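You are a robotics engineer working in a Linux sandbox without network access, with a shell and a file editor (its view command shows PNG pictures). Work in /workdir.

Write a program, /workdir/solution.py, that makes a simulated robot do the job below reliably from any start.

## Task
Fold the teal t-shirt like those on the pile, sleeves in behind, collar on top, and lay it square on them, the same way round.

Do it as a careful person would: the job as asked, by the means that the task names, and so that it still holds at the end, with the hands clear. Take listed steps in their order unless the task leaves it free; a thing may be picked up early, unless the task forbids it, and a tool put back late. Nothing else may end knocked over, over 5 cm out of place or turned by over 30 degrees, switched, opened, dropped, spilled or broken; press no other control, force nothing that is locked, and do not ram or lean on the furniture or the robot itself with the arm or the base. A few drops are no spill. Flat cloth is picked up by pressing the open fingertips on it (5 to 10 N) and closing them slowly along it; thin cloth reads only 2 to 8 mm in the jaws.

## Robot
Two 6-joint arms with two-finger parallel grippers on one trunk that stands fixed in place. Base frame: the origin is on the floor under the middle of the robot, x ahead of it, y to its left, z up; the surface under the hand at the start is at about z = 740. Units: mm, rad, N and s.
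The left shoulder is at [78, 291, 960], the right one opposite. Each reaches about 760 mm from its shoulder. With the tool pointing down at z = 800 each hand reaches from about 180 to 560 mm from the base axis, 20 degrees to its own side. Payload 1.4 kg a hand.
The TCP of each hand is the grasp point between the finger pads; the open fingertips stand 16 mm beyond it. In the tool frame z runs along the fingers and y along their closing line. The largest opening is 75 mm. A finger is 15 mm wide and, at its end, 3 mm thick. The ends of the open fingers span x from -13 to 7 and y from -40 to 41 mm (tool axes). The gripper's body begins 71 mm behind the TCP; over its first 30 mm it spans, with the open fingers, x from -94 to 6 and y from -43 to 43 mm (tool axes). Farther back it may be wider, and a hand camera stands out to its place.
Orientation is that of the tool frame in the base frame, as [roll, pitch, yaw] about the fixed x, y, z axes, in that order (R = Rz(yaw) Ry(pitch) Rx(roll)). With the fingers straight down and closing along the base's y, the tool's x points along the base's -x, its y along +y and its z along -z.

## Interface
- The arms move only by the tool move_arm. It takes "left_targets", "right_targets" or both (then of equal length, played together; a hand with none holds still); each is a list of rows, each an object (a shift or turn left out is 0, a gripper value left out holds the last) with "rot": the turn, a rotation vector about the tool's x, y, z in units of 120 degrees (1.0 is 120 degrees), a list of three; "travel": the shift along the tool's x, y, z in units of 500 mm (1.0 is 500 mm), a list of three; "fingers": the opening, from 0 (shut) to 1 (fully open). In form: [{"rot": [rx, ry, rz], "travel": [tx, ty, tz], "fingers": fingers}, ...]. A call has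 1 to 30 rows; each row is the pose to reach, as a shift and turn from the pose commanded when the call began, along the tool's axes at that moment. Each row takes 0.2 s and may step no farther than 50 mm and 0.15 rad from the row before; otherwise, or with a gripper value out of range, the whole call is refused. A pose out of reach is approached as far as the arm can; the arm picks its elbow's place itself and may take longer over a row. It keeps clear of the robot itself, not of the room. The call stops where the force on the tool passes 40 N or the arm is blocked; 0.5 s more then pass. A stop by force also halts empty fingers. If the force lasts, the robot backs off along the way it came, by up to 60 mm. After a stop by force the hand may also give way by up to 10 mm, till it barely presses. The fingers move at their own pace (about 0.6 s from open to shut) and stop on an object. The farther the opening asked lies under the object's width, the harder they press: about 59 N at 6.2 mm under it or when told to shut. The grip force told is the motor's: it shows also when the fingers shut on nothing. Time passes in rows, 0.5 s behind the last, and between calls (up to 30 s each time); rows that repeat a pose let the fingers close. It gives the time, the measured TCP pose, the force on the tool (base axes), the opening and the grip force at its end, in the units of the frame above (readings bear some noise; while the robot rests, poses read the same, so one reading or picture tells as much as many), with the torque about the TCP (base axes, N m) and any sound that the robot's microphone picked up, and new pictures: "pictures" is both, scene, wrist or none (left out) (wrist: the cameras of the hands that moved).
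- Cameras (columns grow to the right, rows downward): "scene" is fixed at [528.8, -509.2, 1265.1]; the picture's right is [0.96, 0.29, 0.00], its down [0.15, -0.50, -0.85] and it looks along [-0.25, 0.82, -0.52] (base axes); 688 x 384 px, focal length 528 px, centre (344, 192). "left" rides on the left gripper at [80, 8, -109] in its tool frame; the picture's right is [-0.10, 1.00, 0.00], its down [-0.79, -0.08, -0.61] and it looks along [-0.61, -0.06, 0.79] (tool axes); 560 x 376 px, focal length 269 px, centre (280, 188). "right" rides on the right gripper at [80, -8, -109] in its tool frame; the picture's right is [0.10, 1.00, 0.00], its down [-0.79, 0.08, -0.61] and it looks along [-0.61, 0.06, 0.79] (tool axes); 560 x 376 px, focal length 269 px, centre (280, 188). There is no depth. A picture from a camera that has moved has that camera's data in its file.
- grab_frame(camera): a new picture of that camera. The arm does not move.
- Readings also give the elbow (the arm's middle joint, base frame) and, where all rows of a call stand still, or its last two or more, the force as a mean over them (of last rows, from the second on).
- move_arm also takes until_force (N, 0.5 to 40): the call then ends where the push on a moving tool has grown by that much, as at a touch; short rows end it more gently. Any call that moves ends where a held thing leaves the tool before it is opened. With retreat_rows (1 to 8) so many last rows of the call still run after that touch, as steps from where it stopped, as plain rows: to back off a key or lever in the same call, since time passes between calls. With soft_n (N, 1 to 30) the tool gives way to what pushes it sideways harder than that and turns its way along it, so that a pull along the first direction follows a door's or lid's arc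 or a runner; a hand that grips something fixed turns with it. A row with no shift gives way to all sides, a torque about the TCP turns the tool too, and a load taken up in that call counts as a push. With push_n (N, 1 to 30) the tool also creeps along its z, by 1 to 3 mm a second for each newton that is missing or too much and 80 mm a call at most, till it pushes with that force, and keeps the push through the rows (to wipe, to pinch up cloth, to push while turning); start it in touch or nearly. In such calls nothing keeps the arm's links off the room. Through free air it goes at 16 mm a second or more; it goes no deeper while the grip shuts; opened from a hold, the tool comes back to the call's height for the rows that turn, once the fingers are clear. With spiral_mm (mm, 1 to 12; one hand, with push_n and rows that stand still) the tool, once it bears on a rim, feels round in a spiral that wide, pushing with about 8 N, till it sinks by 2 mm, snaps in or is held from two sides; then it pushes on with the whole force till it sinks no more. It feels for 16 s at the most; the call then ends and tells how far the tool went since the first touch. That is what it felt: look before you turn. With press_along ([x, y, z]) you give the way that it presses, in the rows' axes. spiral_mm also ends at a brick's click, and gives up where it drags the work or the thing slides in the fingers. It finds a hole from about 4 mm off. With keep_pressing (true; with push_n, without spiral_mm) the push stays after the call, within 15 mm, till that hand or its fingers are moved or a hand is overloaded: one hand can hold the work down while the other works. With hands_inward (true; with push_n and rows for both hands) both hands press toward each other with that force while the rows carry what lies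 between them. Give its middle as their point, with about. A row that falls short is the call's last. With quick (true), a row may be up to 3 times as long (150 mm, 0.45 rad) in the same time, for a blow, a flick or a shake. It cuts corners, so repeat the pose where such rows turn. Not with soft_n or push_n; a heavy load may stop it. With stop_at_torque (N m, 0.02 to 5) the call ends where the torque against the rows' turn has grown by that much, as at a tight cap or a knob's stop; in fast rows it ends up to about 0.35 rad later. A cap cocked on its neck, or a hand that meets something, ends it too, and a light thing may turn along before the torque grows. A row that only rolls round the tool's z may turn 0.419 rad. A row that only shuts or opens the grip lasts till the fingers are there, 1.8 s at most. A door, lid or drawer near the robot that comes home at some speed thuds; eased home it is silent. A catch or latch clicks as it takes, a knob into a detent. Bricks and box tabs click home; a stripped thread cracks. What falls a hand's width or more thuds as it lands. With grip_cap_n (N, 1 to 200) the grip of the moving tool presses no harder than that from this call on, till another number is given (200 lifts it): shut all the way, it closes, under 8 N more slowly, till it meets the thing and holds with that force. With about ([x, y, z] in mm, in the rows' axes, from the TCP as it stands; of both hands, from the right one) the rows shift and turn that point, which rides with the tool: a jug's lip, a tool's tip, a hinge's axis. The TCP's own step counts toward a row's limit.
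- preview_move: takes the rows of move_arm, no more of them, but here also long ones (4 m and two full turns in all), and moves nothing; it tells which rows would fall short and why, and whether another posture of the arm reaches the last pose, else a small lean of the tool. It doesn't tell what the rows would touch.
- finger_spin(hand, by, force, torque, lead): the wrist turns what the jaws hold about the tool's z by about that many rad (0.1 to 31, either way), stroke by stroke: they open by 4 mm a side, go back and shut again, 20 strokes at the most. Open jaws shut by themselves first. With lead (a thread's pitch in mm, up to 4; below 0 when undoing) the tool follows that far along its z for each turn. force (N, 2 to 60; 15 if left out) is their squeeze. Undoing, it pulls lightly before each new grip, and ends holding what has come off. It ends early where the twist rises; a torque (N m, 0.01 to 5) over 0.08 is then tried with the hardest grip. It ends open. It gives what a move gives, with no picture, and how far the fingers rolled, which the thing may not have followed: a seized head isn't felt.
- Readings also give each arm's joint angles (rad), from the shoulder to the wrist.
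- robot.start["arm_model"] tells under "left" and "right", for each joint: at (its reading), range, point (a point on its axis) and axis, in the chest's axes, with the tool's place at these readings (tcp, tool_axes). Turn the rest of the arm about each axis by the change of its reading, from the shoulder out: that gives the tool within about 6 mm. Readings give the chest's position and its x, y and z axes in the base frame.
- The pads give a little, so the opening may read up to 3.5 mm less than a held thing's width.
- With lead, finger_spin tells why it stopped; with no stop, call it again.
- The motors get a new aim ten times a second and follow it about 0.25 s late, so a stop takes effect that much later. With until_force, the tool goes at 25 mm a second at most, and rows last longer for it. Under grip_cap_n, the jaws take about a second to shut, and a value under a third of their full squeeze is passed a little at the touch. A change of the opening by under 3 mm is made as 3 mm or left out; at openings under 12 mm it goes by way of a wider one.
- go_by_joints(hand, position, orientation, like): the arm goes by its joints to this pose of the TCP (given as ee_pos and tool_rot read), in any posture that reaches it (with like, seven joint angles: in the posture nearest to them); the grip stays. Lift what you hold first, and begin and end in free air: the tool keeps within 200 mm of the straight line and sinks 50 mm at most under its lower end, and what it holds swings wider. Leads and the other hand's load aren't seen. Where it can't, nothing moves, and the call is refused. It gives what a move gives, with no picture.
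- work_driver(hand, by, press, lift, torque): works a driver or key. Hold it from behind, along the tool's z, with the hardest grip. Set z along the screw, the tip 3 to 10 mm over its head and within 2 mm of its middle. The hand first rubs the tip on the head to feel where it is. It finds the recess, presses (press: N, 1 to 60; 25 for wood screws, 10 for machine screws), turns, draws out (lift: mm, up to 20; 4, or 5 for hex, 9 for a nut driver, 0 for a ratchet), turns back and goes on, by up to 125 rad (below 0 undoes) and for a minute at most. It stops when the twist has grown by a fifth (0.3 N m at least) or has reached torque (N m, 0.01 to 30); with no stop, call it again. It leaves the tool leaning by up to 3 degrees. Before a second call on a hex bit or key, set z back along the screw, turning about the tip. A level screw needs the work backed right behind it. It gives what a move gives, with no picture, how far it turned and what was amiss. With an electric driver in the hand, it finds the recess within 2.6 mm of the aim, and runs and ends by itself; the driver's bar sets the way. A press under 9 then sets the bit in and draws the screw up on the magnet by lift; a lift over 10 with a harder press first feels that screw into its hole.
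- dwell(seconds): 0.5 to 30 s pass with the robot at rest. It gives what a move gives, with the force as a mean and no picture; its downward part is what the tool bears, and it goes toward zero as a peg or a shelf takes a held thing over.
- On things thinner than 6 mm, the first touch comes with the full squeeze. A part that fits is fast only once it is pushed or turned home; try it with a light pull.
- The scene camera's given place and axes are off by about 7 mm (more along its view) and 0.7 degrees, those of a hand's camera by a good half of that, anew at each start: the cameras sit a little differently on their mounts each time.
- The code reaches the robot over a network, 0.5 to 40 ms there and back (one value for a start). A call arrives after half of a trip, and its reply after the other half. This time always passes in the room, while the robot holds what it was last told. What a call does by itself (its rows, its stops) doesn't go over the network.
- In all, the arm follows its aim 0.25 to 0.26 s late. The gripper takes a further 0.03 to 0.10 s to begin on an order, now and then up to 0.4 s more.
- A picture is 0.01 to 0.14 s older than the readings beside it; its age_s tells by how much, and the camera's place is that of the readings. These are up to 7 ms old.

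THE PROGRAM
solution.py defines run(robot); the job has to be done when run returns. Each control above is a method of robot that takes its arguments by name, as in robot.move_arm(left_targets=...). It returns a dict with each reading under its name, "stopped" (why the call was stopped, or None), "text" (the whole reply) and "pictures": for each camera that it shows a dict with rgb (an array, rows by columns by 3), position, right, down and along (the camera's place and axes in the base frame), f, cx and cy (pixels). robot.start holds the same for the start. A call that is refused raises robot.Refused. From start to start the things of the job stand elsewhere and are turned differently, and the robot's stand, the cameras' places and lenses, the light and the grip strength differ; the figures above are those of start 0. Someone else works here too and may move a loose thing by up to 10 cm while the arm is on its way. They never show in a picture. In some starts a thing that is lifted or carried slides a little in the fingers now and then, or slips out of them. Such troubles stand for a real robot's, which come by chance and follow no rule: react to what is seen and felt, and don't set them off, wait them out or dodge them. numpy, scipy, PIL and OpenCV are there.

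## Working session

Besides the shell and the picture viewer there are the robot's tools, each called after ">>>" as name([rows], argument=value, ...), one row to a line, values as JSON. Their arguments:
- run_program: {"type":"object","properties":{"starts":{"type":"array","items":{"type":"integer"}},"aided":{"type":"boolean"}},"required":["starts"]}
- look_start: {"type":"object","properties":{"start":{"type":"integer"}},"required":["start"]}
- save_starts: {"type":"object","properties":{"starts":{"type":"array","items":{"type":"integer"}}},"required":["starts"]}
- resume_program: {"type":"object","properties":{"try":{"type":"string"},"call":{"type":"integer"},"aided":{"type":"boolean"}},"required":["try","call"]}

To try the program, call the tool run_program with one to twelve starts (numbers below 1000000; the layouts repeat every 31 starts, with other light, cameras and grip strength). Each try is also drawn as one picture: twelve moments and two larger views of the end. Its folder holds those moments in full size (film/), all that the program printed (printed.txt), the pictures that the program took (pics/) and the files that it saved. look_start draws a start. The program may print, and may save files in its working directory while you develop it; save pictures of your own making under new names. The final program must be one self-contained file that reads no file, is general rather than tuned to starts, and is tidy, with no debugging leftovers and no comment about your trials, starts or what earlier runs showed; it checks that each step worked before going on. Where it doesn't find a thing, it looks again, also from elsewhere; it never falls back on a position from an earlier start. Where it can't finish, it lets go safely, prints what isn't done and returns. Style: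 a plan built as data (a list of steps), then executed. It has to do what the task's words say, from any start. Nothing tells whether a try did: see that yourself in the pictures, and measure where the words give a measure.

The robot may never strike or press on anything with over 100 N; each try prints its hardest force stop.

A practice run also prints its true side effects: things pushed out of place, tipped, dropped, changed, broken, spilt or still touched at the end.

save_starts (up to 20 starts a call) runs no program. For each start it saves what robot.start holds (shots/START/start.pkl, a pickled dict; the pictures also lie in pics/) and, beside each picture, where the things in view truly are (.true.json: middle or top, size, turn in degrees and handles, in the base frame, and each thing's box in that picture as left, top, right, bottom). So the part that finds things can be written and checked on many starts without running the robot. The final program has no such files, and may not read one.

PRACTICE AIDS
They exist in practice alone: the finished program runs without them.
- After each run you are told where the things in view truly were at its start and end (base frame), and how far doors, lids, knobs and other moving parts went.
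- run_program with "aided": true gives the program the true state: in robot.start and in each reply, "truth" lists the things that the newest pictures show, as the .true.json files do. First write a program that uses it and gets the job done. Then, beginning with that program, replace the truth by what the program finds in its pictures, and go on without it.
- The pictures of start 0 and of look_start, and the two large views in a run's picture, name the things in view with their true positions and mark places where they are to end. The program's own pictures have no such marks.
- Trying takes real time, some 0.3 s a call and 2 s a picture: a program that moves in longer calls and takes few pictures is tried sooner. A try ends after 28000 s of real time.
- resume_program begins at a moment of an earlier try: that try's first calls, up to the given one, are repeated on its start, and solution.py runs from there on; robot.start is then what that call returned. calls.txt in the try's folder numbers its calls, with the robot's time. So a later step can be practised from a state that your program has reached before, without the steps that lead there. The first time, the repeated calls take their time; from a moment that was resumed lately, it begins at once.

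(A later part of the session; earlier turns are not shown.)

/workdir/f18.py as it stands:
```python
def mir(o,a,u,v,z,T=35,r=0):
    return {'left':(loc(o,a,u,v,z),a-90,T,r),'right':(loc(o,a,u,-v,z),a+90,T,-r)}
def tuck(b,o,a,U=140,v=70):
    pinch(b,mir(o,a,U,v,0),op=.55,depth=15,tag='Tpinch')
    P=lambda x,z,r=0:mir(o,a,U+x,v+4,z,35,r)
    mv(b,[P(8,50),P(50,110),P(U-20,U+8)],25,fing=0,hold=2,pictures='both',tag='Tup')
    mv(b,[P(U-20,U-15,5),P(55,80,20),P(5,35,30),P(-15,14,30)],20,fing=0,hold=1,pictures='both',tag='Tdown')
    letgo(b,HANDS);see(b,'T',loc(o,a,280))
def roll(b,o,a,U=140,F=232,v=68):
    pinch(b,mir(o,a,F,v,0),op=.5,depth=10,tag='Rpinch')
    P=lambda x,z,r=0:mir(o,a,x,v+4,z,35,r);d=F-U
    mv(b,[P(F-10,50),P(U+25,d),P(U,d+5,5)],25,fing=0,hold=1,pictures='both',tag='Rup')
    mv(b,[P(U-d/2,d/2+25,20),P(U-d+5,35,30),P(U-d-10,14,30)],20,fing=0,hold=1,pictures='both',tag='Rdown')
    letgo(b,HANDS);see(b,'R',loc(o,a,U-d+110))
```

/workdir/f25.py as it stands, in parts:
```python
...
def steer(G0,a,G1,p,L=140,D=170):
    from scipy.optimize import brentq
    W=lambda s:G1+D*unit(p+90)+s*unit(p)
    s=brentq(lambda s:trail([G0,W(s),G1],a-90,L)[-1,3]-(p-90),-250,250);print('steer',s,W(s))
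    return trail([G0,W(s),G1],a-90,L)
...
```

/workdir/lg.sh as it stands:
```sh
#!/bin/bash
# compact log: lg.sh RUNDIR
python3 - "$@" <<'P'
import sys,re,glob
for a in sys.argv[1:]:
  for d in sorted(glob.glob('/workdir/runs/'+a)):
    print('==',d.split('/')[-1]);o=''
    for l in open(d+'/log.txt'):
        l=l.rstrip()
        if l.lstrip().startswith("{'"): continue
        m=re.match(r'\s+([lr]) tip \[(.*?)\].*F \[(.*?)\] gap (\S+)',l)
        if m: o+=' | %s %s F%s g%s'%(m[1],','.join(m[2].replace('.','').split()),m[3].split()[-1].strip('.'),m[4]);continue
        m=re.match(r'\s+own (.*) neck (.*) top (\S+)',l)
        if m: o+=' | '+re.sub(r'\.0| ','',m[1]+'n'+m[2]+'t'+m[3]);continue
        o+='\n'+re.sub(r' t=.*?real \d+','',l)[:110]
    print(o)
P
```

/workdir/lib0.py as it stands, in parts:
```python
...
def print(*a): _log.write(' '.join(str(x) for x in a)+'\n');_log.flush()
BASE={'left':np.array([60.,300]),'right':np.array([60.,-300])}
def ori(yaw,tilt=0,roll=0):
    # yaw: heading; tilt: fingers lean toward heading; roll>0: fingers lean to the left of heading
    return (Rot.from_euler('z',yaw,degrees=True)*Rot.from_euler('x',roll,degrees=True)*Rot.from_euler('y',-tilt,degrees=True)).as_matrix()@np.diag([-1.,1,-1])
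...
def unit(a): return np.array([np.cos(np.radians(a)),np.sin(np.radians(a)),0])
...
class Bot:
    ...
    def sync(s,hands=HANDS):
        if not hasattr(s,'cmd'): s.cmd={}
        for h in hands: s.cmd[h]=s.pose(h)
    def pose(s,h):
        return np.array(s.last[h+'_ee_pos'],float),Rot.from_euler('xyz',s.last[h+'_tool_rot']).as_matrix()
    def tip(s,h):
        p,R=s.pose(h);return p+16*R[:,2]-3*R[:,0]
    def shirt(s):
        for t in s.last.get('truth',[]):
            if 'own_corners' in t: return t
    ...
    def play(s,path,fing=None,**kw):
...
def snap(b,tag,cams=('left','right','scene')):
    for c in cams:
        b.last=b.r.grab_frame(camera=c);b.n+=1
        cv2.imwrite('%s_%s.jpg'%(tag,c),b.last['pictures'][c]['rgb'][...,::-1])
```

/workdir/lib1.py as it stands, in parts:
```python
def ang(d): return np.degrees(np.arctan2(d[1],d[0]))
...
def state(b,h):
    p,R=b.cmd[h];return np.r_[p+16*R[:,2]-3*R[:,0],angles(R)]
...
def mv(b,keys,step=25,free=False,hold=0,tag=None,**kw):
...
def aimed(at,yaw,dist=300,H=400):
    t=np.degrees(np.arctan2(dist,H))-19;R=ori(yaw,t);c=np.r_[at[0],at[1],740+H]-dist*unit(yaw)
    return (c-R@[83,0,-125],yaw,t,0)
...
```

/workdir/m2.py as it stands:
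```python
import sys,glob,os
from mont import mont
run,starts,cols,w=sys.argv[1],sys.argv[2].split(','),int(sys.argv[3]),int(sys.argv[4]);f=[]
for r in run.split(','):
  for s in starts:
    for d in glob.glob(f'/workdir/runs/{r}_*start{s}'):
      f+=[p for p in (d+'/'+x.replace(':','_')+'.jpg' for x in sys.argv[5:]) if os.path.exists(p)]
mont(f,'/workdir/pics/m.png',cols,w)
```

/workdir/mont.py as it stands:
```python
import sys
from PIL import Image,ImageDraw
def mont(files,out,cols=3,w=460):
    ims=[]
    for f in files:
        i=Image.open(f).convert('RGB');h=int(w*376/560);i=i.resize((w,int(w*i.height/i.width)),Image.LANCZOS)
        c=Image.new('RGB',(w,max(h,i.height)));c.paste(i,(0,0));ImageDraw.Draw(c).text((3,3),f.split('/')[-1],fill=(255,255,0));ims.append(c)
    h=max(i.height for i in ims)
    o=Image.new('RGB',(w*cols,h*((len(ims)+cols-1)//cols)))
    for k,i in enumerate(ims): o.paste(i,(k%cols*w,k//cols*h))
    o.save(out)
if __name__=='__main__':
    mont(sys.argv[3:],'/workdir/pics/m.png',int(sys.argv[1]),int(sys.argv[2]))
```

View /workdir/pics/m.png

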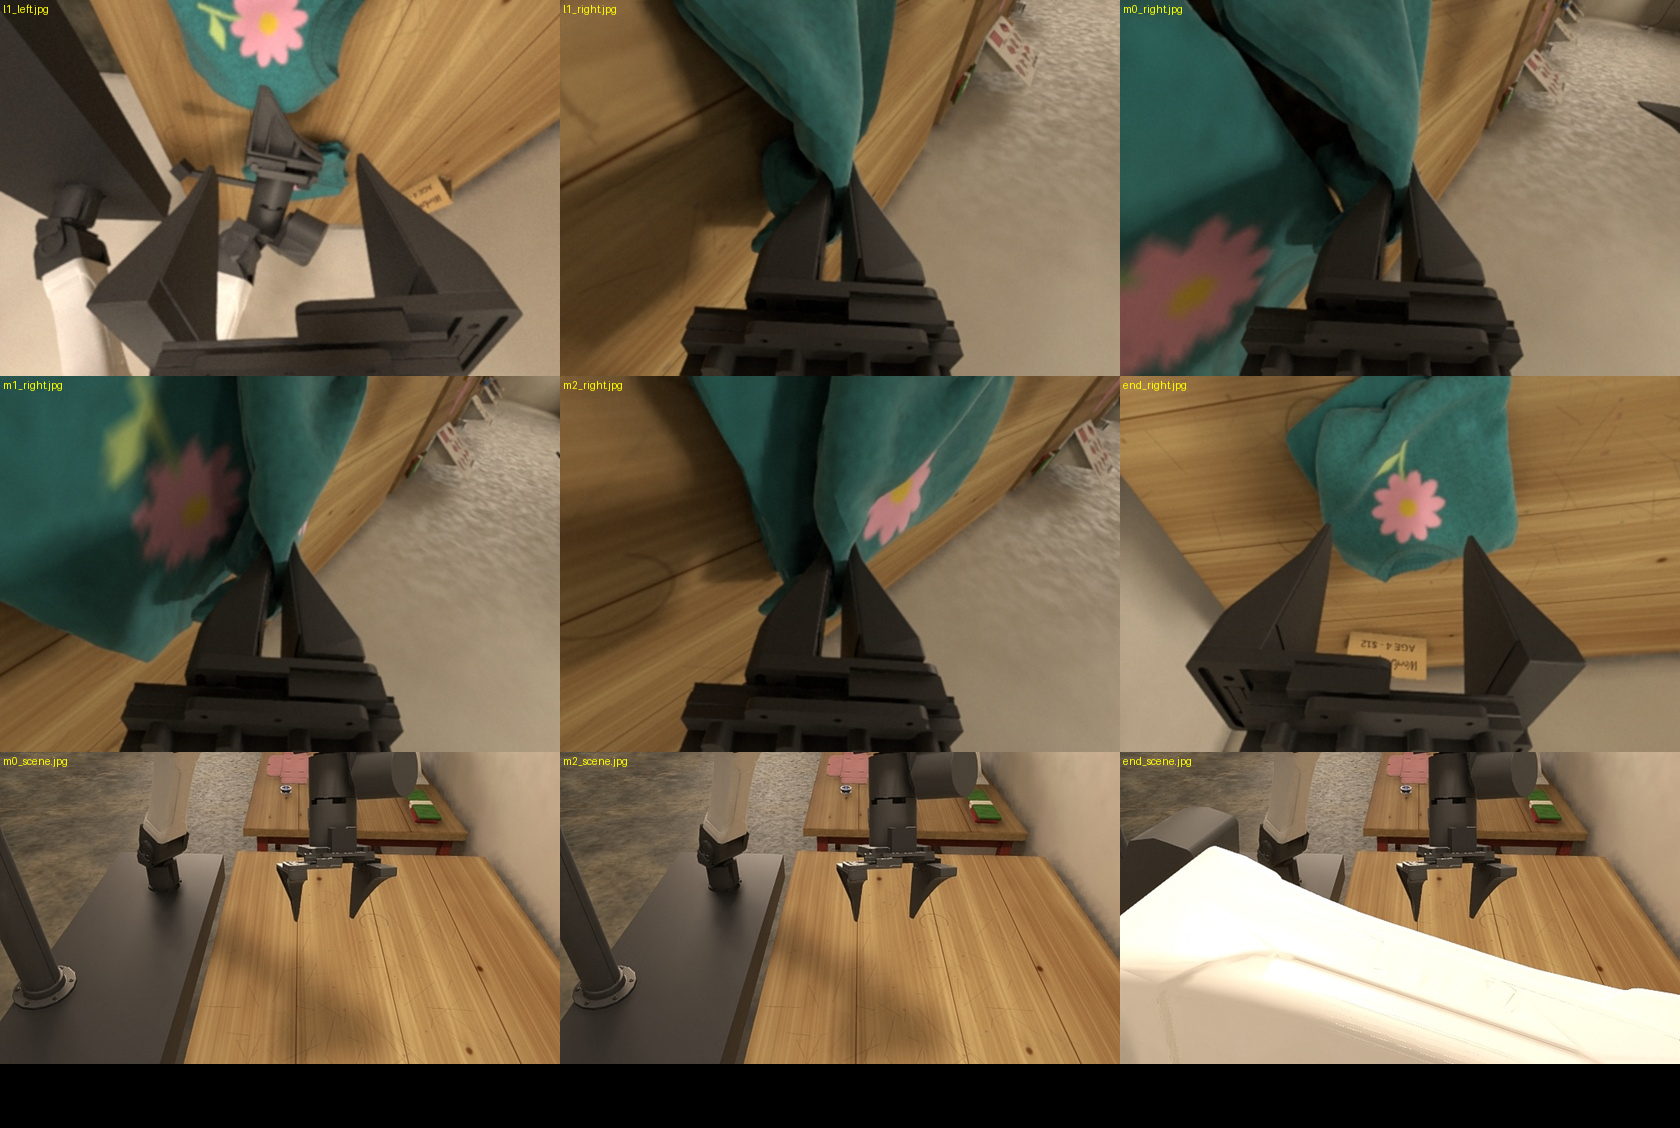

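View /workdir/runs/037_start12/film.png

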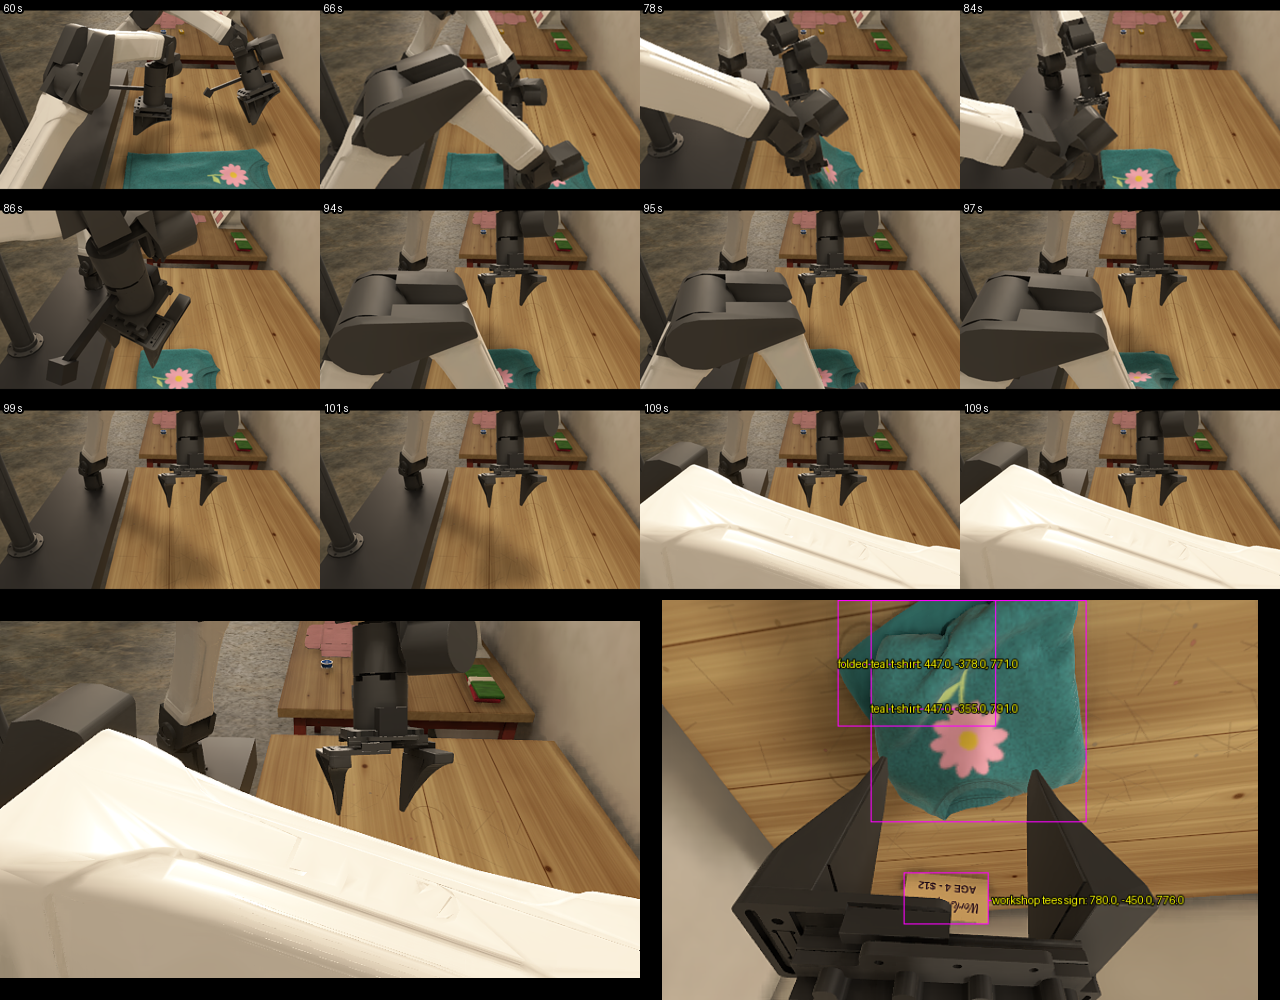

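```bash
cd /workdir && cat >> f25.py <<'E'
def clampg(b,edge,a,mode,roll=42,op=.8,ins=35,tilt=10,tag='c'):
    w=unit(a+90);R=ori(a,tilt,roll);off=R[:,1]*op*37.5*(1 if R[2,1]>0 else -1)
    k=lambda x,z:{'right':(edge+x*w+z*Z+off,a,tilt,roll)}
    mv(b,k(-25,90),45,free=True,fing=op);mv(b,k(-18,22),30,fing=op,hold=1,tag=tag+'a')
    e=b.pose('right')[0]-b.cmd['right'][0];print('sag',e)
    if mode=='touch':
        mv(b,k(-18,-15),5,fing=op,until_force=6,tag=tag+'0');z=b.tip('right')[2]-off[2]-740;print('touch',z);z-=e[2]
        mv(b,k(-18,z+1),5,fing=op,hold=1,tag=tag+'b')
        mv(b,k(8,z+1),7,fing=op,tag=tag+'c')
        mv(b,k(ins,z+1),7,fing=op,hold=1,pictures='both',tag=tag+'1')
    else:
        al=(R.T@[0,0,-1.]).tolist()
        mv(b,k(-18,12),10,fing=op,hold=8,push_n=3,press_along=al,tag=tag+'0');z=b.tip('right')[2]-off[2]-740;print('touch',z);z-=e[2]
        b.cmd['right']=(np.r_[b.cmd['right'][0][:2],b.pose('right')[0][2]-e[2]],R)
        mv(b,k(ins,z),6,fing=op,hold=1,push_n=3,press_along=al,pictures='both',tag=tag+'1');b.sync(['right'])
    mv(b,{'right':(edge+ins*w+(z+12)*Z,a,tilt,roll)},3.5,fing=0,hold=1,pictures='both',tag=tag+'2')
    return edge+ins*w
def around(b,P,tag):
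    y=ang(P[:2]-BASE['right'])
    for i,d in enumerate((-50,0,60)):
        mv(b,{'right':aimed(P,y+d,150,330)},45,free=True,fing=1,hold=1,pictures='wrist',tag=tag+str(i))
    print(b.last['truth'][0])
E
cat > e26.py <<'E'
def run(robot):
    b=Bot(robot);t=b.shirt();n=t['neck'][0]
    c,a,hw,P,p,mode={484:([372,12],2,95,[392,-545],-6,'full'),503:([378,12],0,93,[392,-545],-6,'low'),472:([362,-12],0,102,[447,-378],20,'low')}[int(n)]
    c=np.r_[c,740.];P=np.r_[P,740.]
    mv(b,{'left':([560,150,900],-100,35,0)},48,free=True,fing=1)
    G0=clampg(b,c-hw*unit(a+90),a,'touch' if mode=='full' else 'push');G1=P-(hw-35)*unit(p+90)
    def go(keys,tag,step=20):
        mv(b,[{'right':k} for k in keys],step,fing=0,hold=1,pictures='both',tag=tag);snap(b,tag,['left'])
    if mode=='full':
        go([(G0+60*Z,a,10,45),(G0+120*Z+30*unit(a+90),a,10,25)],'l0')
        go([(G0+210*Z+60*unit(a+90),a,10,10)],'l1')
        go([(G1+230*Z+140*unit(p+90),p,10,10)],'m0',35)
        go([(G1+170*Z+120*unit(p+90),p,10,10),(G1+150*Z+70*unit(p+90),p,10,20)],'m1')
        go([(G1+100*Z+20*unit(p+90),p,10,35),(G1+58*Z,p,10,55)],'m2')
    else:
        go([(G0+45*Z,a,10,42)],'l0')
        go([(G0+75*Z,a,10,20)],'l1')
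        T=steer(G0,a,G1,p,200,250);N=len(T);K=lambda i,z=75,r=20:(T[i,:3]+z*Z,T[i,3]+90,10,r)
        go([K(i) for i in range(10,N-45,8)],'m0',33)
        go([K(i) for i in range(N-45,N-15,8)],'m1',33)
        go([K(N-8,66,35),K(N-1,56,50)],'m2')
    b.play({'right':[b.cmd['right']]},fing=.3);x=state(b,'right');w=np.r_[unit(p-90),0,0,0]
    mv(b,[{'right':x+25*w},{'right':x+60*w+[0,0,10,0,0,0]},{'right':x+70*w+[0,0,100,0,0,-20]}],15,free=True)
    around(b,P,'end')
E
cat lib0.py col.py lib1.py f14.py f16.py f18.py f25.py e26.py > solution.py
```

```text
(no output)
```

>>> resume_program(try="031_start16", call=40, aided=true)

```text
start 16: the program ran to its end; ended at 120 s after 23 calls; force stops 1, the hardest at 40 N; side effects: none; picture: runs/038_start16/film.png
truly, at the start (base frame, mm): teal t-shirt middle [559.0, -33.0, 742.0], its own corners (two of the hem, then the upper outer ends) [[278.0, 16.0, 742.0], [423.0, -284.0, 742.0], [772.0, -211.0, 743.0], [552.0, 244.0, 743.0]], the middle of its top edge [741.0, 55.0, 742.0], 100% lying open; folded teal t-shirt middle [392.0, -545.0, 771.0], turned -96.0 degrees; folded teal t-shirt middle [402.0, -548.0, 750.0], turned -98.0 degrees
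truly, at the end (base frame, mm): teal t-shirt middle [393.0, -517.0, 785.0], its own corners (two of the hem, then the upper outer ends) [[490.0, -426.0, 742.0], [463.0, -579.0, 783.0], [448.0, -510.0, 795.0], [459.0, -436.0, 748.0]], the middle of its top edge [497.0, -549.0, 785.0], 33% lying open; folded teal t-shirt middle [392.0, -546.0, 771.0], turned -96.0 degrees; folded teal t-shirt middle [402.0, -548.0, 750.0], turned -98.0 degrees
```

>>> resume_program(try="029_start16", call=40, aided=true)

```text
start 16: the program ran to its end; ended at 125 s after 21 calls; force stops 0; side effects: none; picture: runs/039_start16/film.png
truly, at the start (base frame, mm): teal t-shirt middle [559.0, -33.0, 742.0], its own corners (two of the hem, then the upper outer ends) [[278.0, 16.0, 742.0], [423.0, -284.0, 742.0], [772.0, -211.0, 743.0], [552.0, 244.0, 743.0]], the middle of its top edge [741.0, 55.0, 742.0], 100% lying open; folded teal t-shirt middle [392.0, -545.0, 771.0], turned -96.0 degrees; folded teal t-shirt middle [402.0, -548.0, 750.0], turned -98.0 degrees
truly, at the end (base frame, mm): teal t-shirt middle [391.0, -549.0, 792.0], its own corners (two of the hem, then the upper outer ends) [[465.0, -515.0, 786.0], [435.0, -615.0, 788.0], [468.0, -530.0, 790.0], [439.0, -601.0, 789.0]], the middle of its top edge [506.0, -596.0, 766.0], 31% lying open; folded teal t-shirt middle [388.0, -565.0, 771.0], turned -96.0 degrees; folded teal t-shirt middle [400.0, -557.0, 750.0], turned -99.0 degrees
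```

```bash
cd /workdir && ./lg.sh 038* 039* | sed 's/| l [^|]*//' | cut -c1-200; python3 m2.py 038,039 16 5 380 c2:right l0:scene l1:scene l1:left m0:left m1:left m1:right end0:right end1:right end2:right
```

```text
== 038_start16

ca call 3 | r 379,-77,786 F2 g59.7
sag [3.40792463 1.93912121 4.10354247]
NOTE ["stopped in row 7 (right hand): the force on the tool changed by as much as was asked; the commanded pos
c0 call 4 stopped in row 7 (right hand): the force on the tool changed by as much as was asked; the commanded  | r 377,-76,768 F-0 g59.7
touch 7.799273210782758
cb call 5 | r 377,-77,768 F3 g59.7
cc call 6 | r 373,-54,768 F2 g59.7
NOTE ['stopped in row 5 (right hand): the force on the tool passed its limit at 40 N (the readings are from af
c1 call 7 stopped in row 5 (right hand): the force on the tool passed its limit at 40 N (the readings are from | r 375,-42,768 F-0 g59.7 | [[416,45,741],[447,-15,741],[426,48,763],[430,-5,754]]n[484,1
c2 call 8 | r 377,-46,762 F4 g5.3 | [[416,45,741],[447,-14,741],[426,47,762],[430,-5,753]]n[481,12,742]t783
l0 call 9 | r 369,-19,854 F-3 g5.3 | [[419,24,742],[433,-36,795],[422,32,771],[425,-5,801]]n[468,-11,780]t878
l1 call 11 | r 372,12,951 F-2 g5.3 | [[466,16,769],[431,-23,898],[423,20,848],[432,23,803]]n[453,-31,876]t980
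m0 call 13 | r 396,-464,973 F-3 g4.9 | [[490,-426,743],[449,-496,920],[445,-451,872],[456,-437,765]]n[470,-501,895]t1004
m1 call 15 | r 390,-537,893 F0 g5.3 | [[489,-426,742],[450,-547,836],[446,-487,804],[457,-437,748]]n[470,-533,811]t922
m2 call 17 | r 383,-605,805 F2 g5.3 | [[490,-426,742],[463,-578,784],[447,-510,797],[459,-435,749]]n[490,-552,783]t831
end0 call 21 | r 387,-489,957 F-1 g74.9 | [[490,-426,742],[463,-579,783],[448,-510,795],[459,-436,748]]n[497,-549,785]t818
end1 call 22 | r 347,-513,952 F-0 g74.9 | [[490,-426,742],[463,-579,783],[448,-510,795],[459,-436,748]]n[497,-549,785]t818
end2 call 23 | r 340,-568,955 F1 g74.9 | [[490,-426,742],[463,-579,783],[448,-510,795],[459,-436,748]]n[497,-549,785]t818
== 039_start16

ca call 3 | r 382,-78,785 F1 g60.0
sag [ 3.6327941  -1.39948455  2.70354247]
c0 call 4 | r 381,-77,767 F7 g60.0
touch 6.863702600463853
c1 call 5 | r 377,-26,768 F3 g60.0 | [[427,57,744],[430,-31,746],[441,60,747],[427,-24,749]]n[503,14,742]t778
c2 call 6 | r 382,-36,761 F3 g6.8 | [[428,56,744],[433,-33,749],[441,56,747],[430,-26,751]]n[503,8,742]t787
l0 call 7 | r 376,-40,777 F-3 g6.8 | [[427,52,744],[427,-43,760],[440,47,747],[426,-32,760]]n[498,-5,742]t803
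l1 call 9 | r 377,-42,804 F-2 g6.8 | [[426,33,744],[429,-48,791],[439,29,748],[428,-38,787]]n[493,-21,747]t839
steer 26.380025609409167 [ 438.30497802 -356.80925963  740.        ]
m0 call 11 | r 426,-396,813 F1 g6.8 | [[470,-317,744],[477,-392,802],[483,-321,749],[475,-382,797]]n[535,-367,751]t850
m1 call 13 | r 402,-518,814 F0 g6.8 | [[458,-438,754],[454,-510,806],[467,-438,766],[453,-506,799]]n[517,-494,760]t850
m2 call 15 | r 388,-594,803 F2 g6.8 | [[467,-499,785],[442,-594,799],[471,-508,791],[444,-583,796]]n[510,-570,769]t832
end0 call 19 | r 387,-487,948 F-1 g74.9 | [[465,-515,786],[435,-615,788],[468,-530,790],[439,-601,789]]n[506,-596,766]t820
end1 call 20 | r 348,-509,948 F1 g74.9 | [[465,-515,786],[435,-615,788],[468,-530,790],[439,-601,789]]n[506,-596,766]t820
end2 call 21 | r 341,-563,952 F0 g74.9 | [[465,-515,786],[435,-615,788],[468,-530,790],[439,-601,789]]n[506,-596,766]t820
```

View /workdir/pics/m.png

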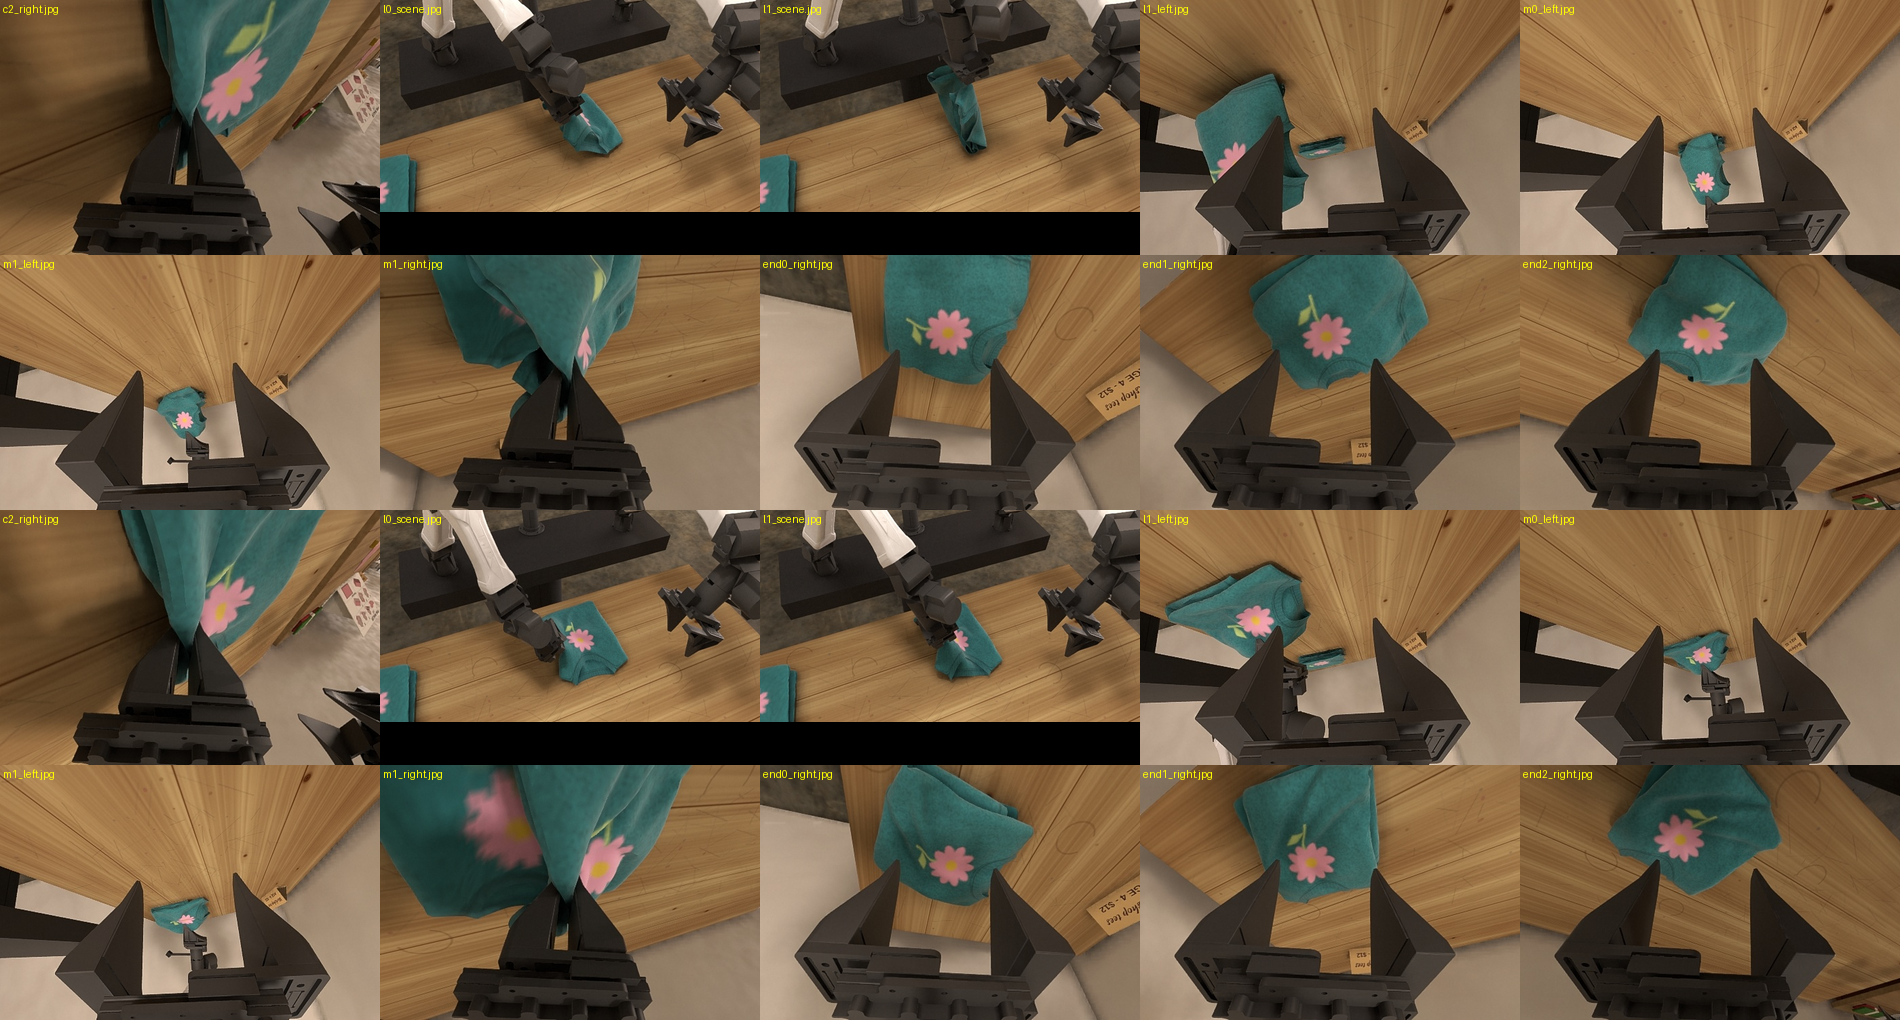

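```bash
cd /workdir; cat > crop.py <<'E'
import sys
from PIL import Image,ImageDraw
def crop(items,cols,W=620):
    ims=[]
    for f,box in items:
        i=Image.open(f).convert('RGB').crop(box);i=i.resize((W,int(W*i.height/i.width)),Image.BICUBIC);ImageDraw.Draw(i).text((3,3),f[5:],fill=(255,255,0));ims.append(i)
    h=max(i.height for i in ims);o=Image.new('RGB',(W*cols,h*((len(ims)+cols-1)//cols)))
    for k,i in enumerate(ims): o.paste(i,(k%cols*W,k//cols*h))
    o.save('/workdir/pics/m.png')
E
python3 - <<'P'
from crop import crop
d='runs/039_start16/'
crop([(d+t+'_scene.jpg',(230,130,500,340)) for t in('c1','c2','l1')]+[(d+t+'_left.jpg',(0,40,330,290)) for t in('c2','l0','l1')]+[(d+t+'_left.jpg',(180,150,360,290)) for t in('m0','m1','m2')],3,520)
P
```

```text
Traceback (most recent call last):
  File "<stdin>", line 3, in <module>
  File "/workdir/crop.py", line 6, in crop
    i=Image.open(f).convert('RGB').crop(box);i=i.resize((W,int(W*i.height/i.width)),Image.BICUBIC);ImageDraw.Draw(i).text((3,3),f[5:],fill=(255,255,0));ims.append(i)
      ~~~~~~~~~~^^^
FileNotFoundError: [Errno 2] No such file or directory: 'runs/039_start16/c2_left.jpg'
```

View /workdir/pics/m.png

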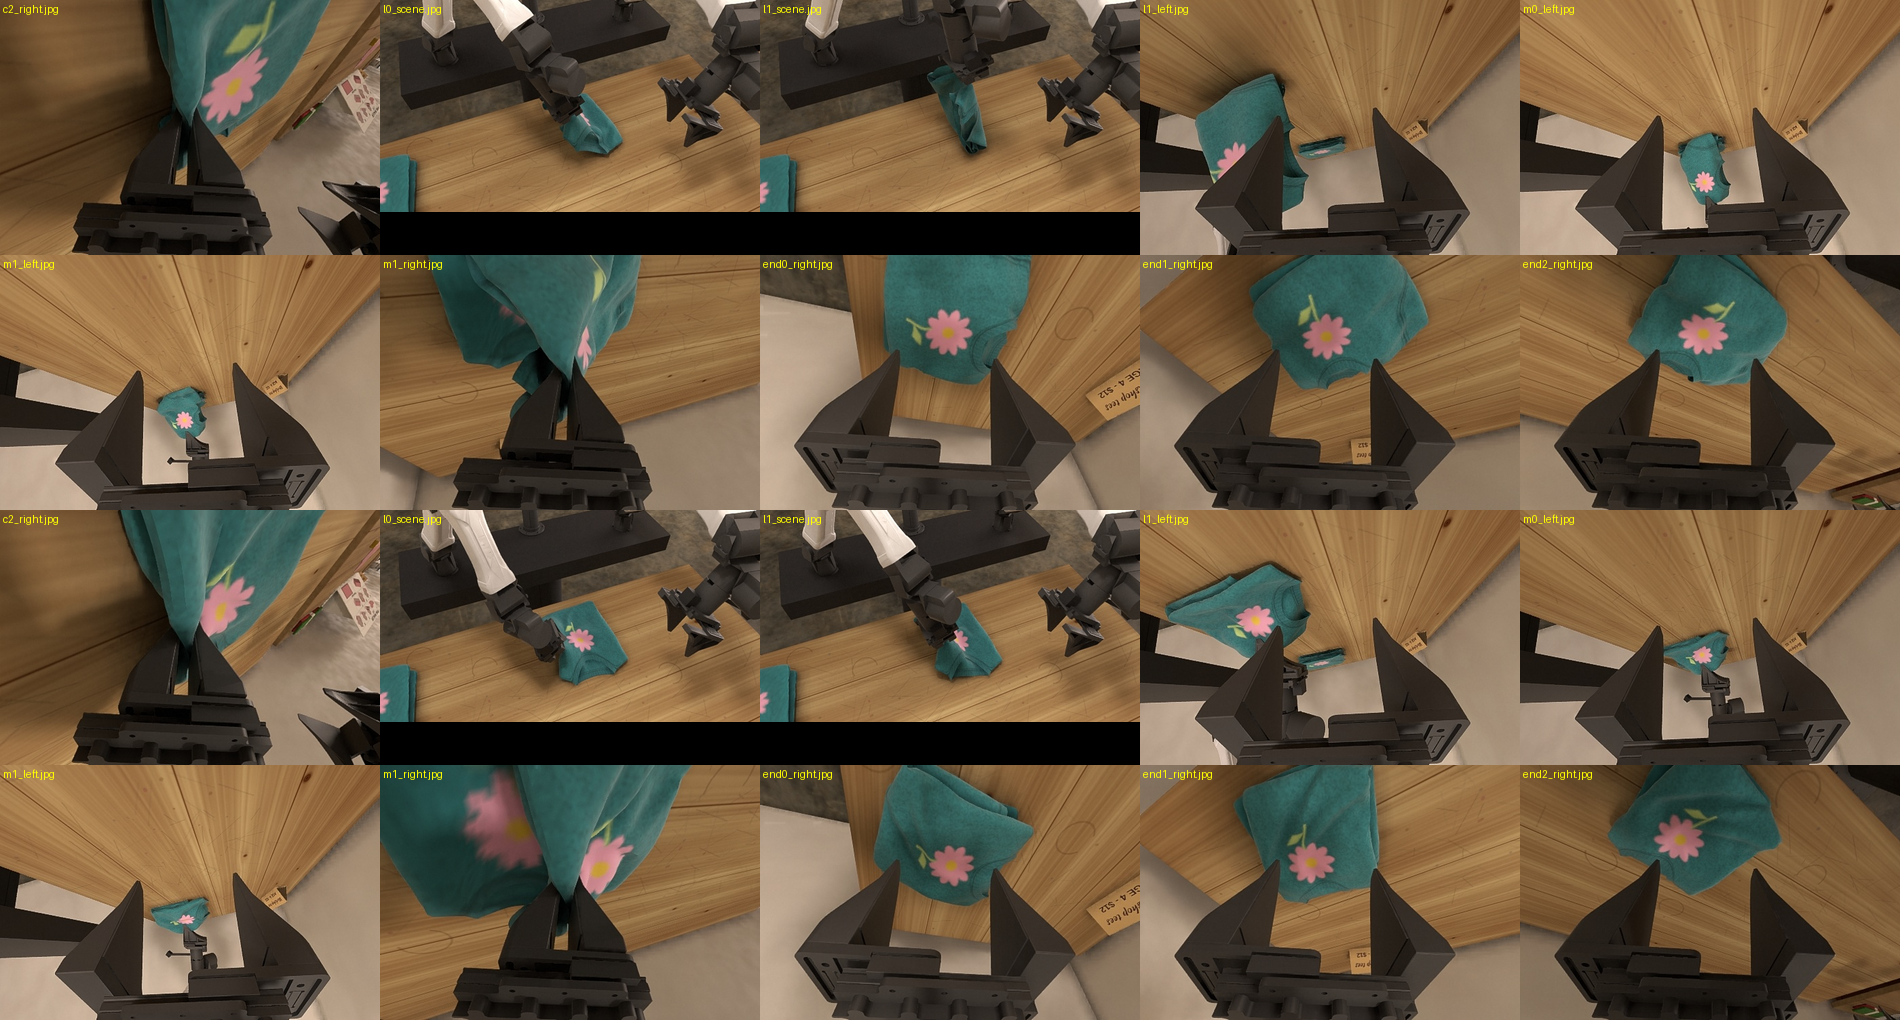

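```bash
cd /workdir && python3 - <<'P'
from crop import crop
d='runs/039_start16/'
crop([(d+t+'_scene.jpg',(230,130,500,340)) for t in('c1','c2','l1')]+[(d+t+'_left.jpg',(0,40,330,290)) for t in('l0','l1')]+[(d+t+'_left.jpg',(180,150,360,290)) for t in('m0','m1','m2')]+[(d+'end1_right.jpg',(120,0,420,230))],3,450)
P
```

```text
(no output)
```

View /workdir/pics/m.png

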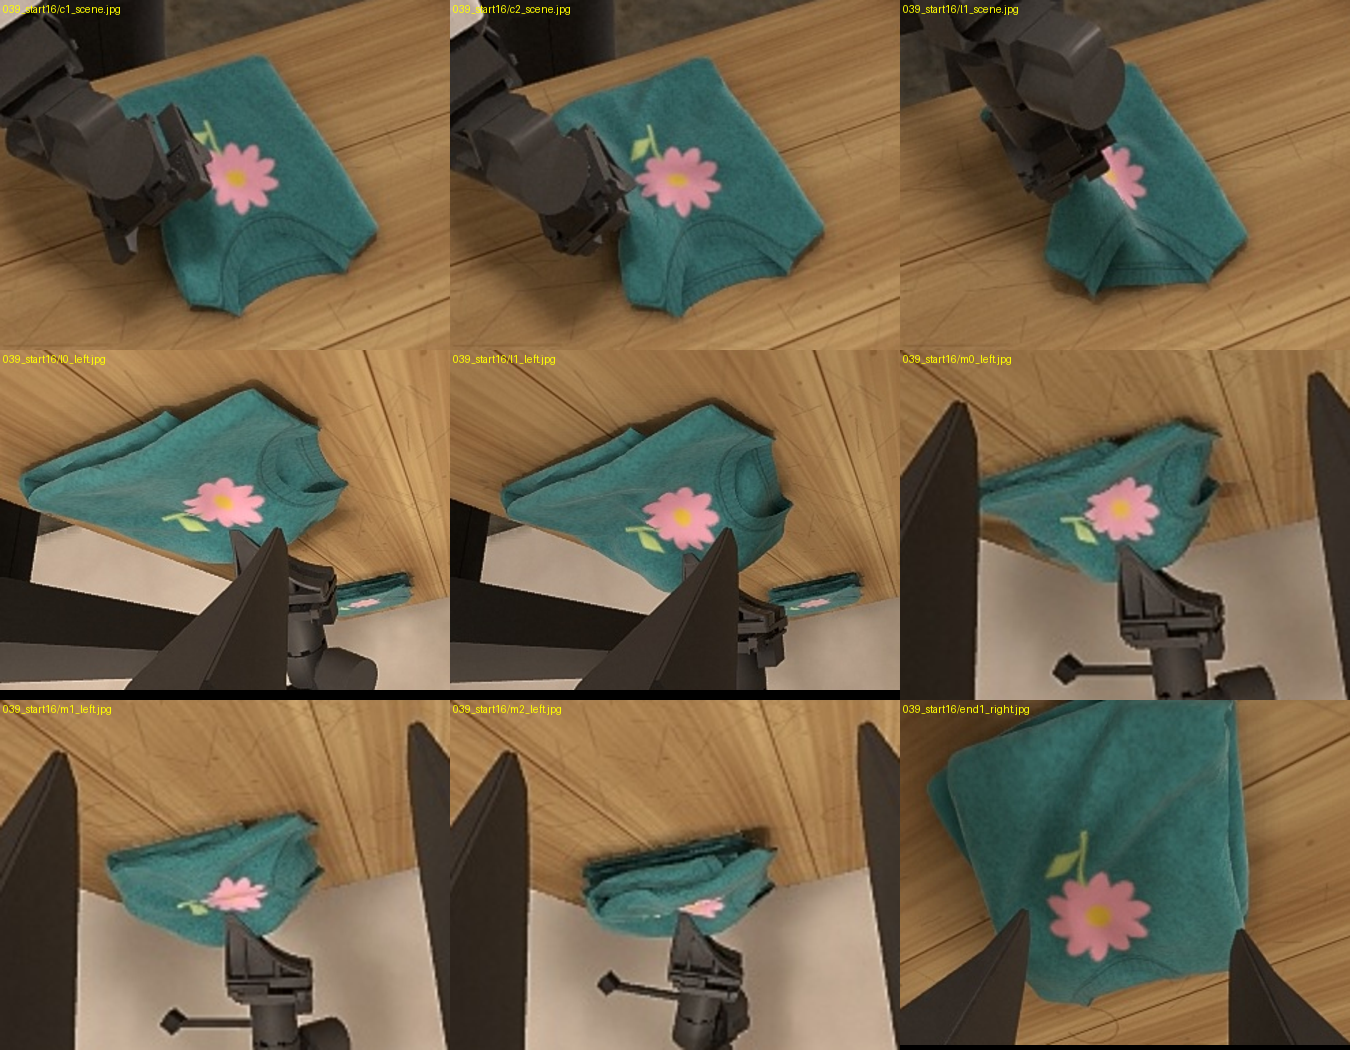

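```bash
cd /workdir && cat >> f25.py <<'E'
def scoop(b,edge,a,roll=62,op=.62,ins=60,tilt=0,tag='c'):
    w=unit(a+90)
    def k(x,z,r=roll,o=op):
        R=ori(a,tilt,r);return {'right':(edge+x*w+z*Z+R[:,1]*o*37.5*np.sign(R[2,1]),a,tilt,r)}
    mv(b,k(-25,90),45,free=True,fing=op);mv(b,k(-18,24),30,fing=op,hold=1,tag=tag+'a')
    e=b.pose('right')[0]-b.cmd['right'][0];R=b.cmd['right'][1];off=op*37.5*abs(R[2,1]);print('sag',e)
    al=(R.T@[0,0,-1.]).tolist()
    mv(b,k(-18,12),10,fing=op,hold=8,push_n=3,press_along=al,tag=tag+'0');z=b.tip('right')[2]-off-740;print('touch',z);z-=e[2]
    b.cmd['right']=(np.r_[b.cmd['right'][0][:2],b.pose('right')[0][2]-e[2]],R)
    mv(b,k(ins,z),6,fing=op,hold=1,push_n=3,press_along=al,pictures='both',tag=tag+'1');b.sync(['right'])
    mv(b,k(ins,z+15,roll+10),6,fing=op)
    mv(b,k(ins,z+25,roll+10,0),5,fing=0,hold=1,pictures='both',tag=tag+'2')
    return edge+ins*w
E
cat > e27.py <<'E'
def run(robot):
    b=Bot(robot);t=b.shirt();n=t['neck'][0]
    c,a,hw,P,p,ins={484:([372,12],2,95,[392,-545],-6,60),503:([378,12],0,93,[392,-545],-6,40),472:([360,-12],0,102,[447,-378],20,60)}[int(n)]
    c=np.r_[c,740.];P=np.r_[P,740.]
    mv(b,{'left':([520,170,930],-100,35,0)},48,free=True,fing=1)
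    G0=scoop(b,c-hw*unit(a+90),a,ins=ins);G1=P-(hw-ins)*unit(p+90)
    def go(keys,tag,step=20):
        mv(b,[{'right':k} for k in keys],step,fing=0,hold=1,pictures='both',tag=tag);snap(b,tag,['left'])
    go([(G0+60*Z,a,0,68)],'l0')
    W=G1+200*unit(p+90)
    go([(G0+(W-G0)*.6+60*Z,p,0,68),(W+60*Z,p,0,68)],'m0',25)
    go([(G1+100*unit(p+90)+60*Z,p,0,68)],'m1',25)
    go([(G1+60*Z,p,0,68)],'m2')
    b.play({'right':[b.cmd['right']]},fing=.24);x=state(b,'right');w=np.r_[unit(p-90),0,0,0]
    mv(b,[{'right':x+45*w+[0,0,3,0,0,-5]},{'right':x+90*w+[0,0,6,0,0,-10]}],46,pictures='both',tag='out')
    mv(b,{'right':x+100*w+[0,0,100,0,0,-30]},40,free=True)
    around(b,P,'end')
E
cat lib0.py col.py lib1.py f14.py f16.py f18.py f25.py e27.py > solution.py
```

```text
(no output)
```

>>> resume_program(try="031_start16", call=40, aided=true)

```text
start 16: the program ran to its end; ended at 118 s after 21 calls; force stops 0; side effects: none; picture: runs/040_start16/film.png
truly, at the start (base frame, mm): teal t-shirt middle [559.0, -33.0, 742.0], its own corners (two of the hem, then the upper outer ends) [[278.0, 16.0, 742.0], [423.0, -284.0, 742.0], [772.0, -211.0, 743.0], [552.0, 244.0, 743.0]], the middle of its top edge [741.0, 55.0, 742.0], 100% lying open; folded teal t-shirt middle [392.0, -545.0, 771.0], turned -96.0 degrees; folded teal t-shirt middle [402.0, -548.0, 750.0], turned -98.0 degrees
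truly, at the end (base frame, mm): teal t-shirt middle [386.0, -570.0, 796.0], its own corners (two of the hem, then the upper outer ends) [[460.0, -521.0, 783.0], [447.0, -630.0, 785.0], [445.0, -564.0, 803.0], [435.0, -607.0, 800.0]], the middle of its top edge [480.0, -620.0, 783.0], 26% lying open; folded teal t-shirt middle [397.0, -608.0, 771.0], turned -85.0 degrees; folded teal t-shirt middle [402.0, -563.0, 750.0], turned -95.0 degrees
```

>>> resume_program(try="033_start12", call=40, aided=true)

```text
start 12: the program ran to its end; ended at 120 s after 21 calls; force stops 1, the hardest at 40 N; side effects: none; picture: runs/041_start12/film.png
truly, at the start (base frame, mm): teal t-shirt middle [486.0, 127.0, 742.0], its own corners (two of the hem, then the upper outer ends) [[251.0, 289.0, 742.0], [258.0, -44.0, 742.0], [606.0, -123.0, 743.0], [596.0, 382.0, 743.0]], the middle of its top edge [689.0, 131.0, 742.0], 100% lying open; folded teal t-shirt middle [447.0, -378.0, 771.0], turned -70.0 degrees; folded teal t-shirt middle [456.0, -369.0, 750.0], turned -73.0 degrees
truly, at the end (base frame, mm): teal t-shirt middle [448.0, -358.0, 789.0], its own corners (two of the hem, then the upper outer ends) [[513.0, -283.0, 788.0], [523.0, -400.0, 783.0], [501.0, -359.0, 795.0], [511.0, -359.0, 793.0]], the middle of its top edge [563.0, -380.0, 783.0], 31% lying open; folded teal t-shirt middle [455.0, -391.0, 771.0], turned -67.0 degrees; folded teal t-shirt middle [457.0, -371.0, 750.0], turned -73.0 degrees; workshop tees sign middle [780.0, -450.0, 776.0], turned -106.0 degrees
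```

```bash
cd /workdir && ./lg.sh 040* 041* | sed 's/| l [^|]*//' | cut -c1-200; python3 m2.py 040,041 16,12 5 380 c1:right c2:right l0:scene l0:left l0:right m1:left m2:right end0:right end1:right end2:right
```

```text
== 040_start16

ca call 3 | r 379,-89,788 F2 g46.7
sag [3.442434   1.24585296 3.25992346]
c0 call 4 | r 377,-89,767 F5 g46.7
touch 6.738201113341802
c1 call 5 | r 376,-9,769 F2 g46.7 | [[415,45,741],[453,-3,753],[425,50,763],[428,3,762]]n[485,17,742]t787
c2 call 7 | r 372,-22,764 F2 g8.0 | [[415,45,741],[446,-7,746],[424,48,763],[425,-1,760]]n[482,15,743]t780
l0 call 8 | r 368,-24,788 F-3 g8.0 | [[413,40,741],[442,-17,760],[419,43,764],[422,-6,774]]n[476,5,748]t806
m0 call 10 | r 408,-380,798 F1 g8.0 | [[464,-324,742],[479,-384,776],[469,-320,768],[464,-365,789]]n[513,-371,759]t824
m1 call 12 | r 397,-476,800 F0 g8.0 | [[463,-429,742],[468,-483,785],[469,-423,771],[455,-464,796]]n[507,-479,771]t832
m2 call 14 | r 385,-570,806 F1 g8.0 | [[469,-490,764],[452,-585,793],[457,-509,800],[443,-558,806]]n[492,-571,788]t847
out call 17 | r 375,-659,802 F-1 g17.9 | [[460,-521,783],[447,-631,785],[444,-565,804],[434,-608,800]]n[479,-621,783]t833
end0 call 19 | r 387,-489,946 F-1 g74.9 | [[460,-521,783],[447,-630,785],[445,-564,803],[435,-607,800]]n[480,-620,783]t833
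end1 call 20 | r 347,-510,948 F1 g74.9 | [[460,-521,783],[447,-630,785],[445,-564,803],[435,-607,800]]n[480,-620,783]t833
end2 call 21 | r 340,-565,953 F-1 g74.9 | [[460,-521,783],[447,-630,785],[445,-564,803],[435,-607,800]]n[480,-620,783]t833
== 041_start12

ca call 3 | r 369,-125,788 F0 g46.8
sag [ 8.7        -3.88805235  3.75992346]
c0 call 4 | r 365,-125,763 F5 g46.8
touch 2.045500474427854
NOTE ['stopped in row 15 (right hand): the force on the tool passed its limit at 40 N (the readings are from a
c1 call 5 stopped in row 15 (right hand): the force on the tool passed its limit at 40 N (the readings are fro | r 375,-55,765 F2 g46.8 | [[429,48,747],[424,-40,742],[410,5,754],[420,-23,753]]n[471,-1
c2 call 7 | r 359,-53,768 F1 g8.0 | [[428,47,747],[418,-45,741],[408,3,754],[413,-24,756]]n[461,-23,742]t788
l0 call 8 | r 359,-53,798 F-2 g8.0 | [[427,45,747],[417,-56,762],[403,1,760],[412,-24,770]]n[455,-31,750]t816
m0 call 10 | r 391,-228,800 F-2 g7.6 | [[431,-114,747],[450,-217,768],[418,-164,761],[434,-184,772]]n[479,-181,754]t822
m1 call 12 | r 426,-320,805 F1 g7.6 | [[484,-209,750],[481,-299,783],[462,-252,774],[475,-272,788]]n[523,-276,775]t831
m2 call 14 | r 459,-412,805 F1 g7.6 | [[513,-284,788],[519,-404,786],[496,-337,794],[510,-358,799]]n[552,-366,787]t840
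out call 17 | r 490,-498,803 F-1 g17.6 | [[513,-283,788],[523,-400,783],[501,-359,795],[511,-359,793]]n[563,-380,783]t820
end0 call 19 | r 419,-330,946 F-1 g75.2 | [[513,-283,788],[523,-400,783],[501,-359,795],[511,-359,793]]n[563,-380,783]t820
end1 call 20 | r 394,-367,952 F2 g75.2 | [[513,-283,788],[523,-400,783],[501,-359,795],[511,-359,793]]n[563,-380,783]t820
end2 call 21 | r 409,-419,954 F-0 g75.2 | [[513,-283,788],[523,-400,783],[501,-359,795],[511,-359,793]]n[563,-380,783]t820
```

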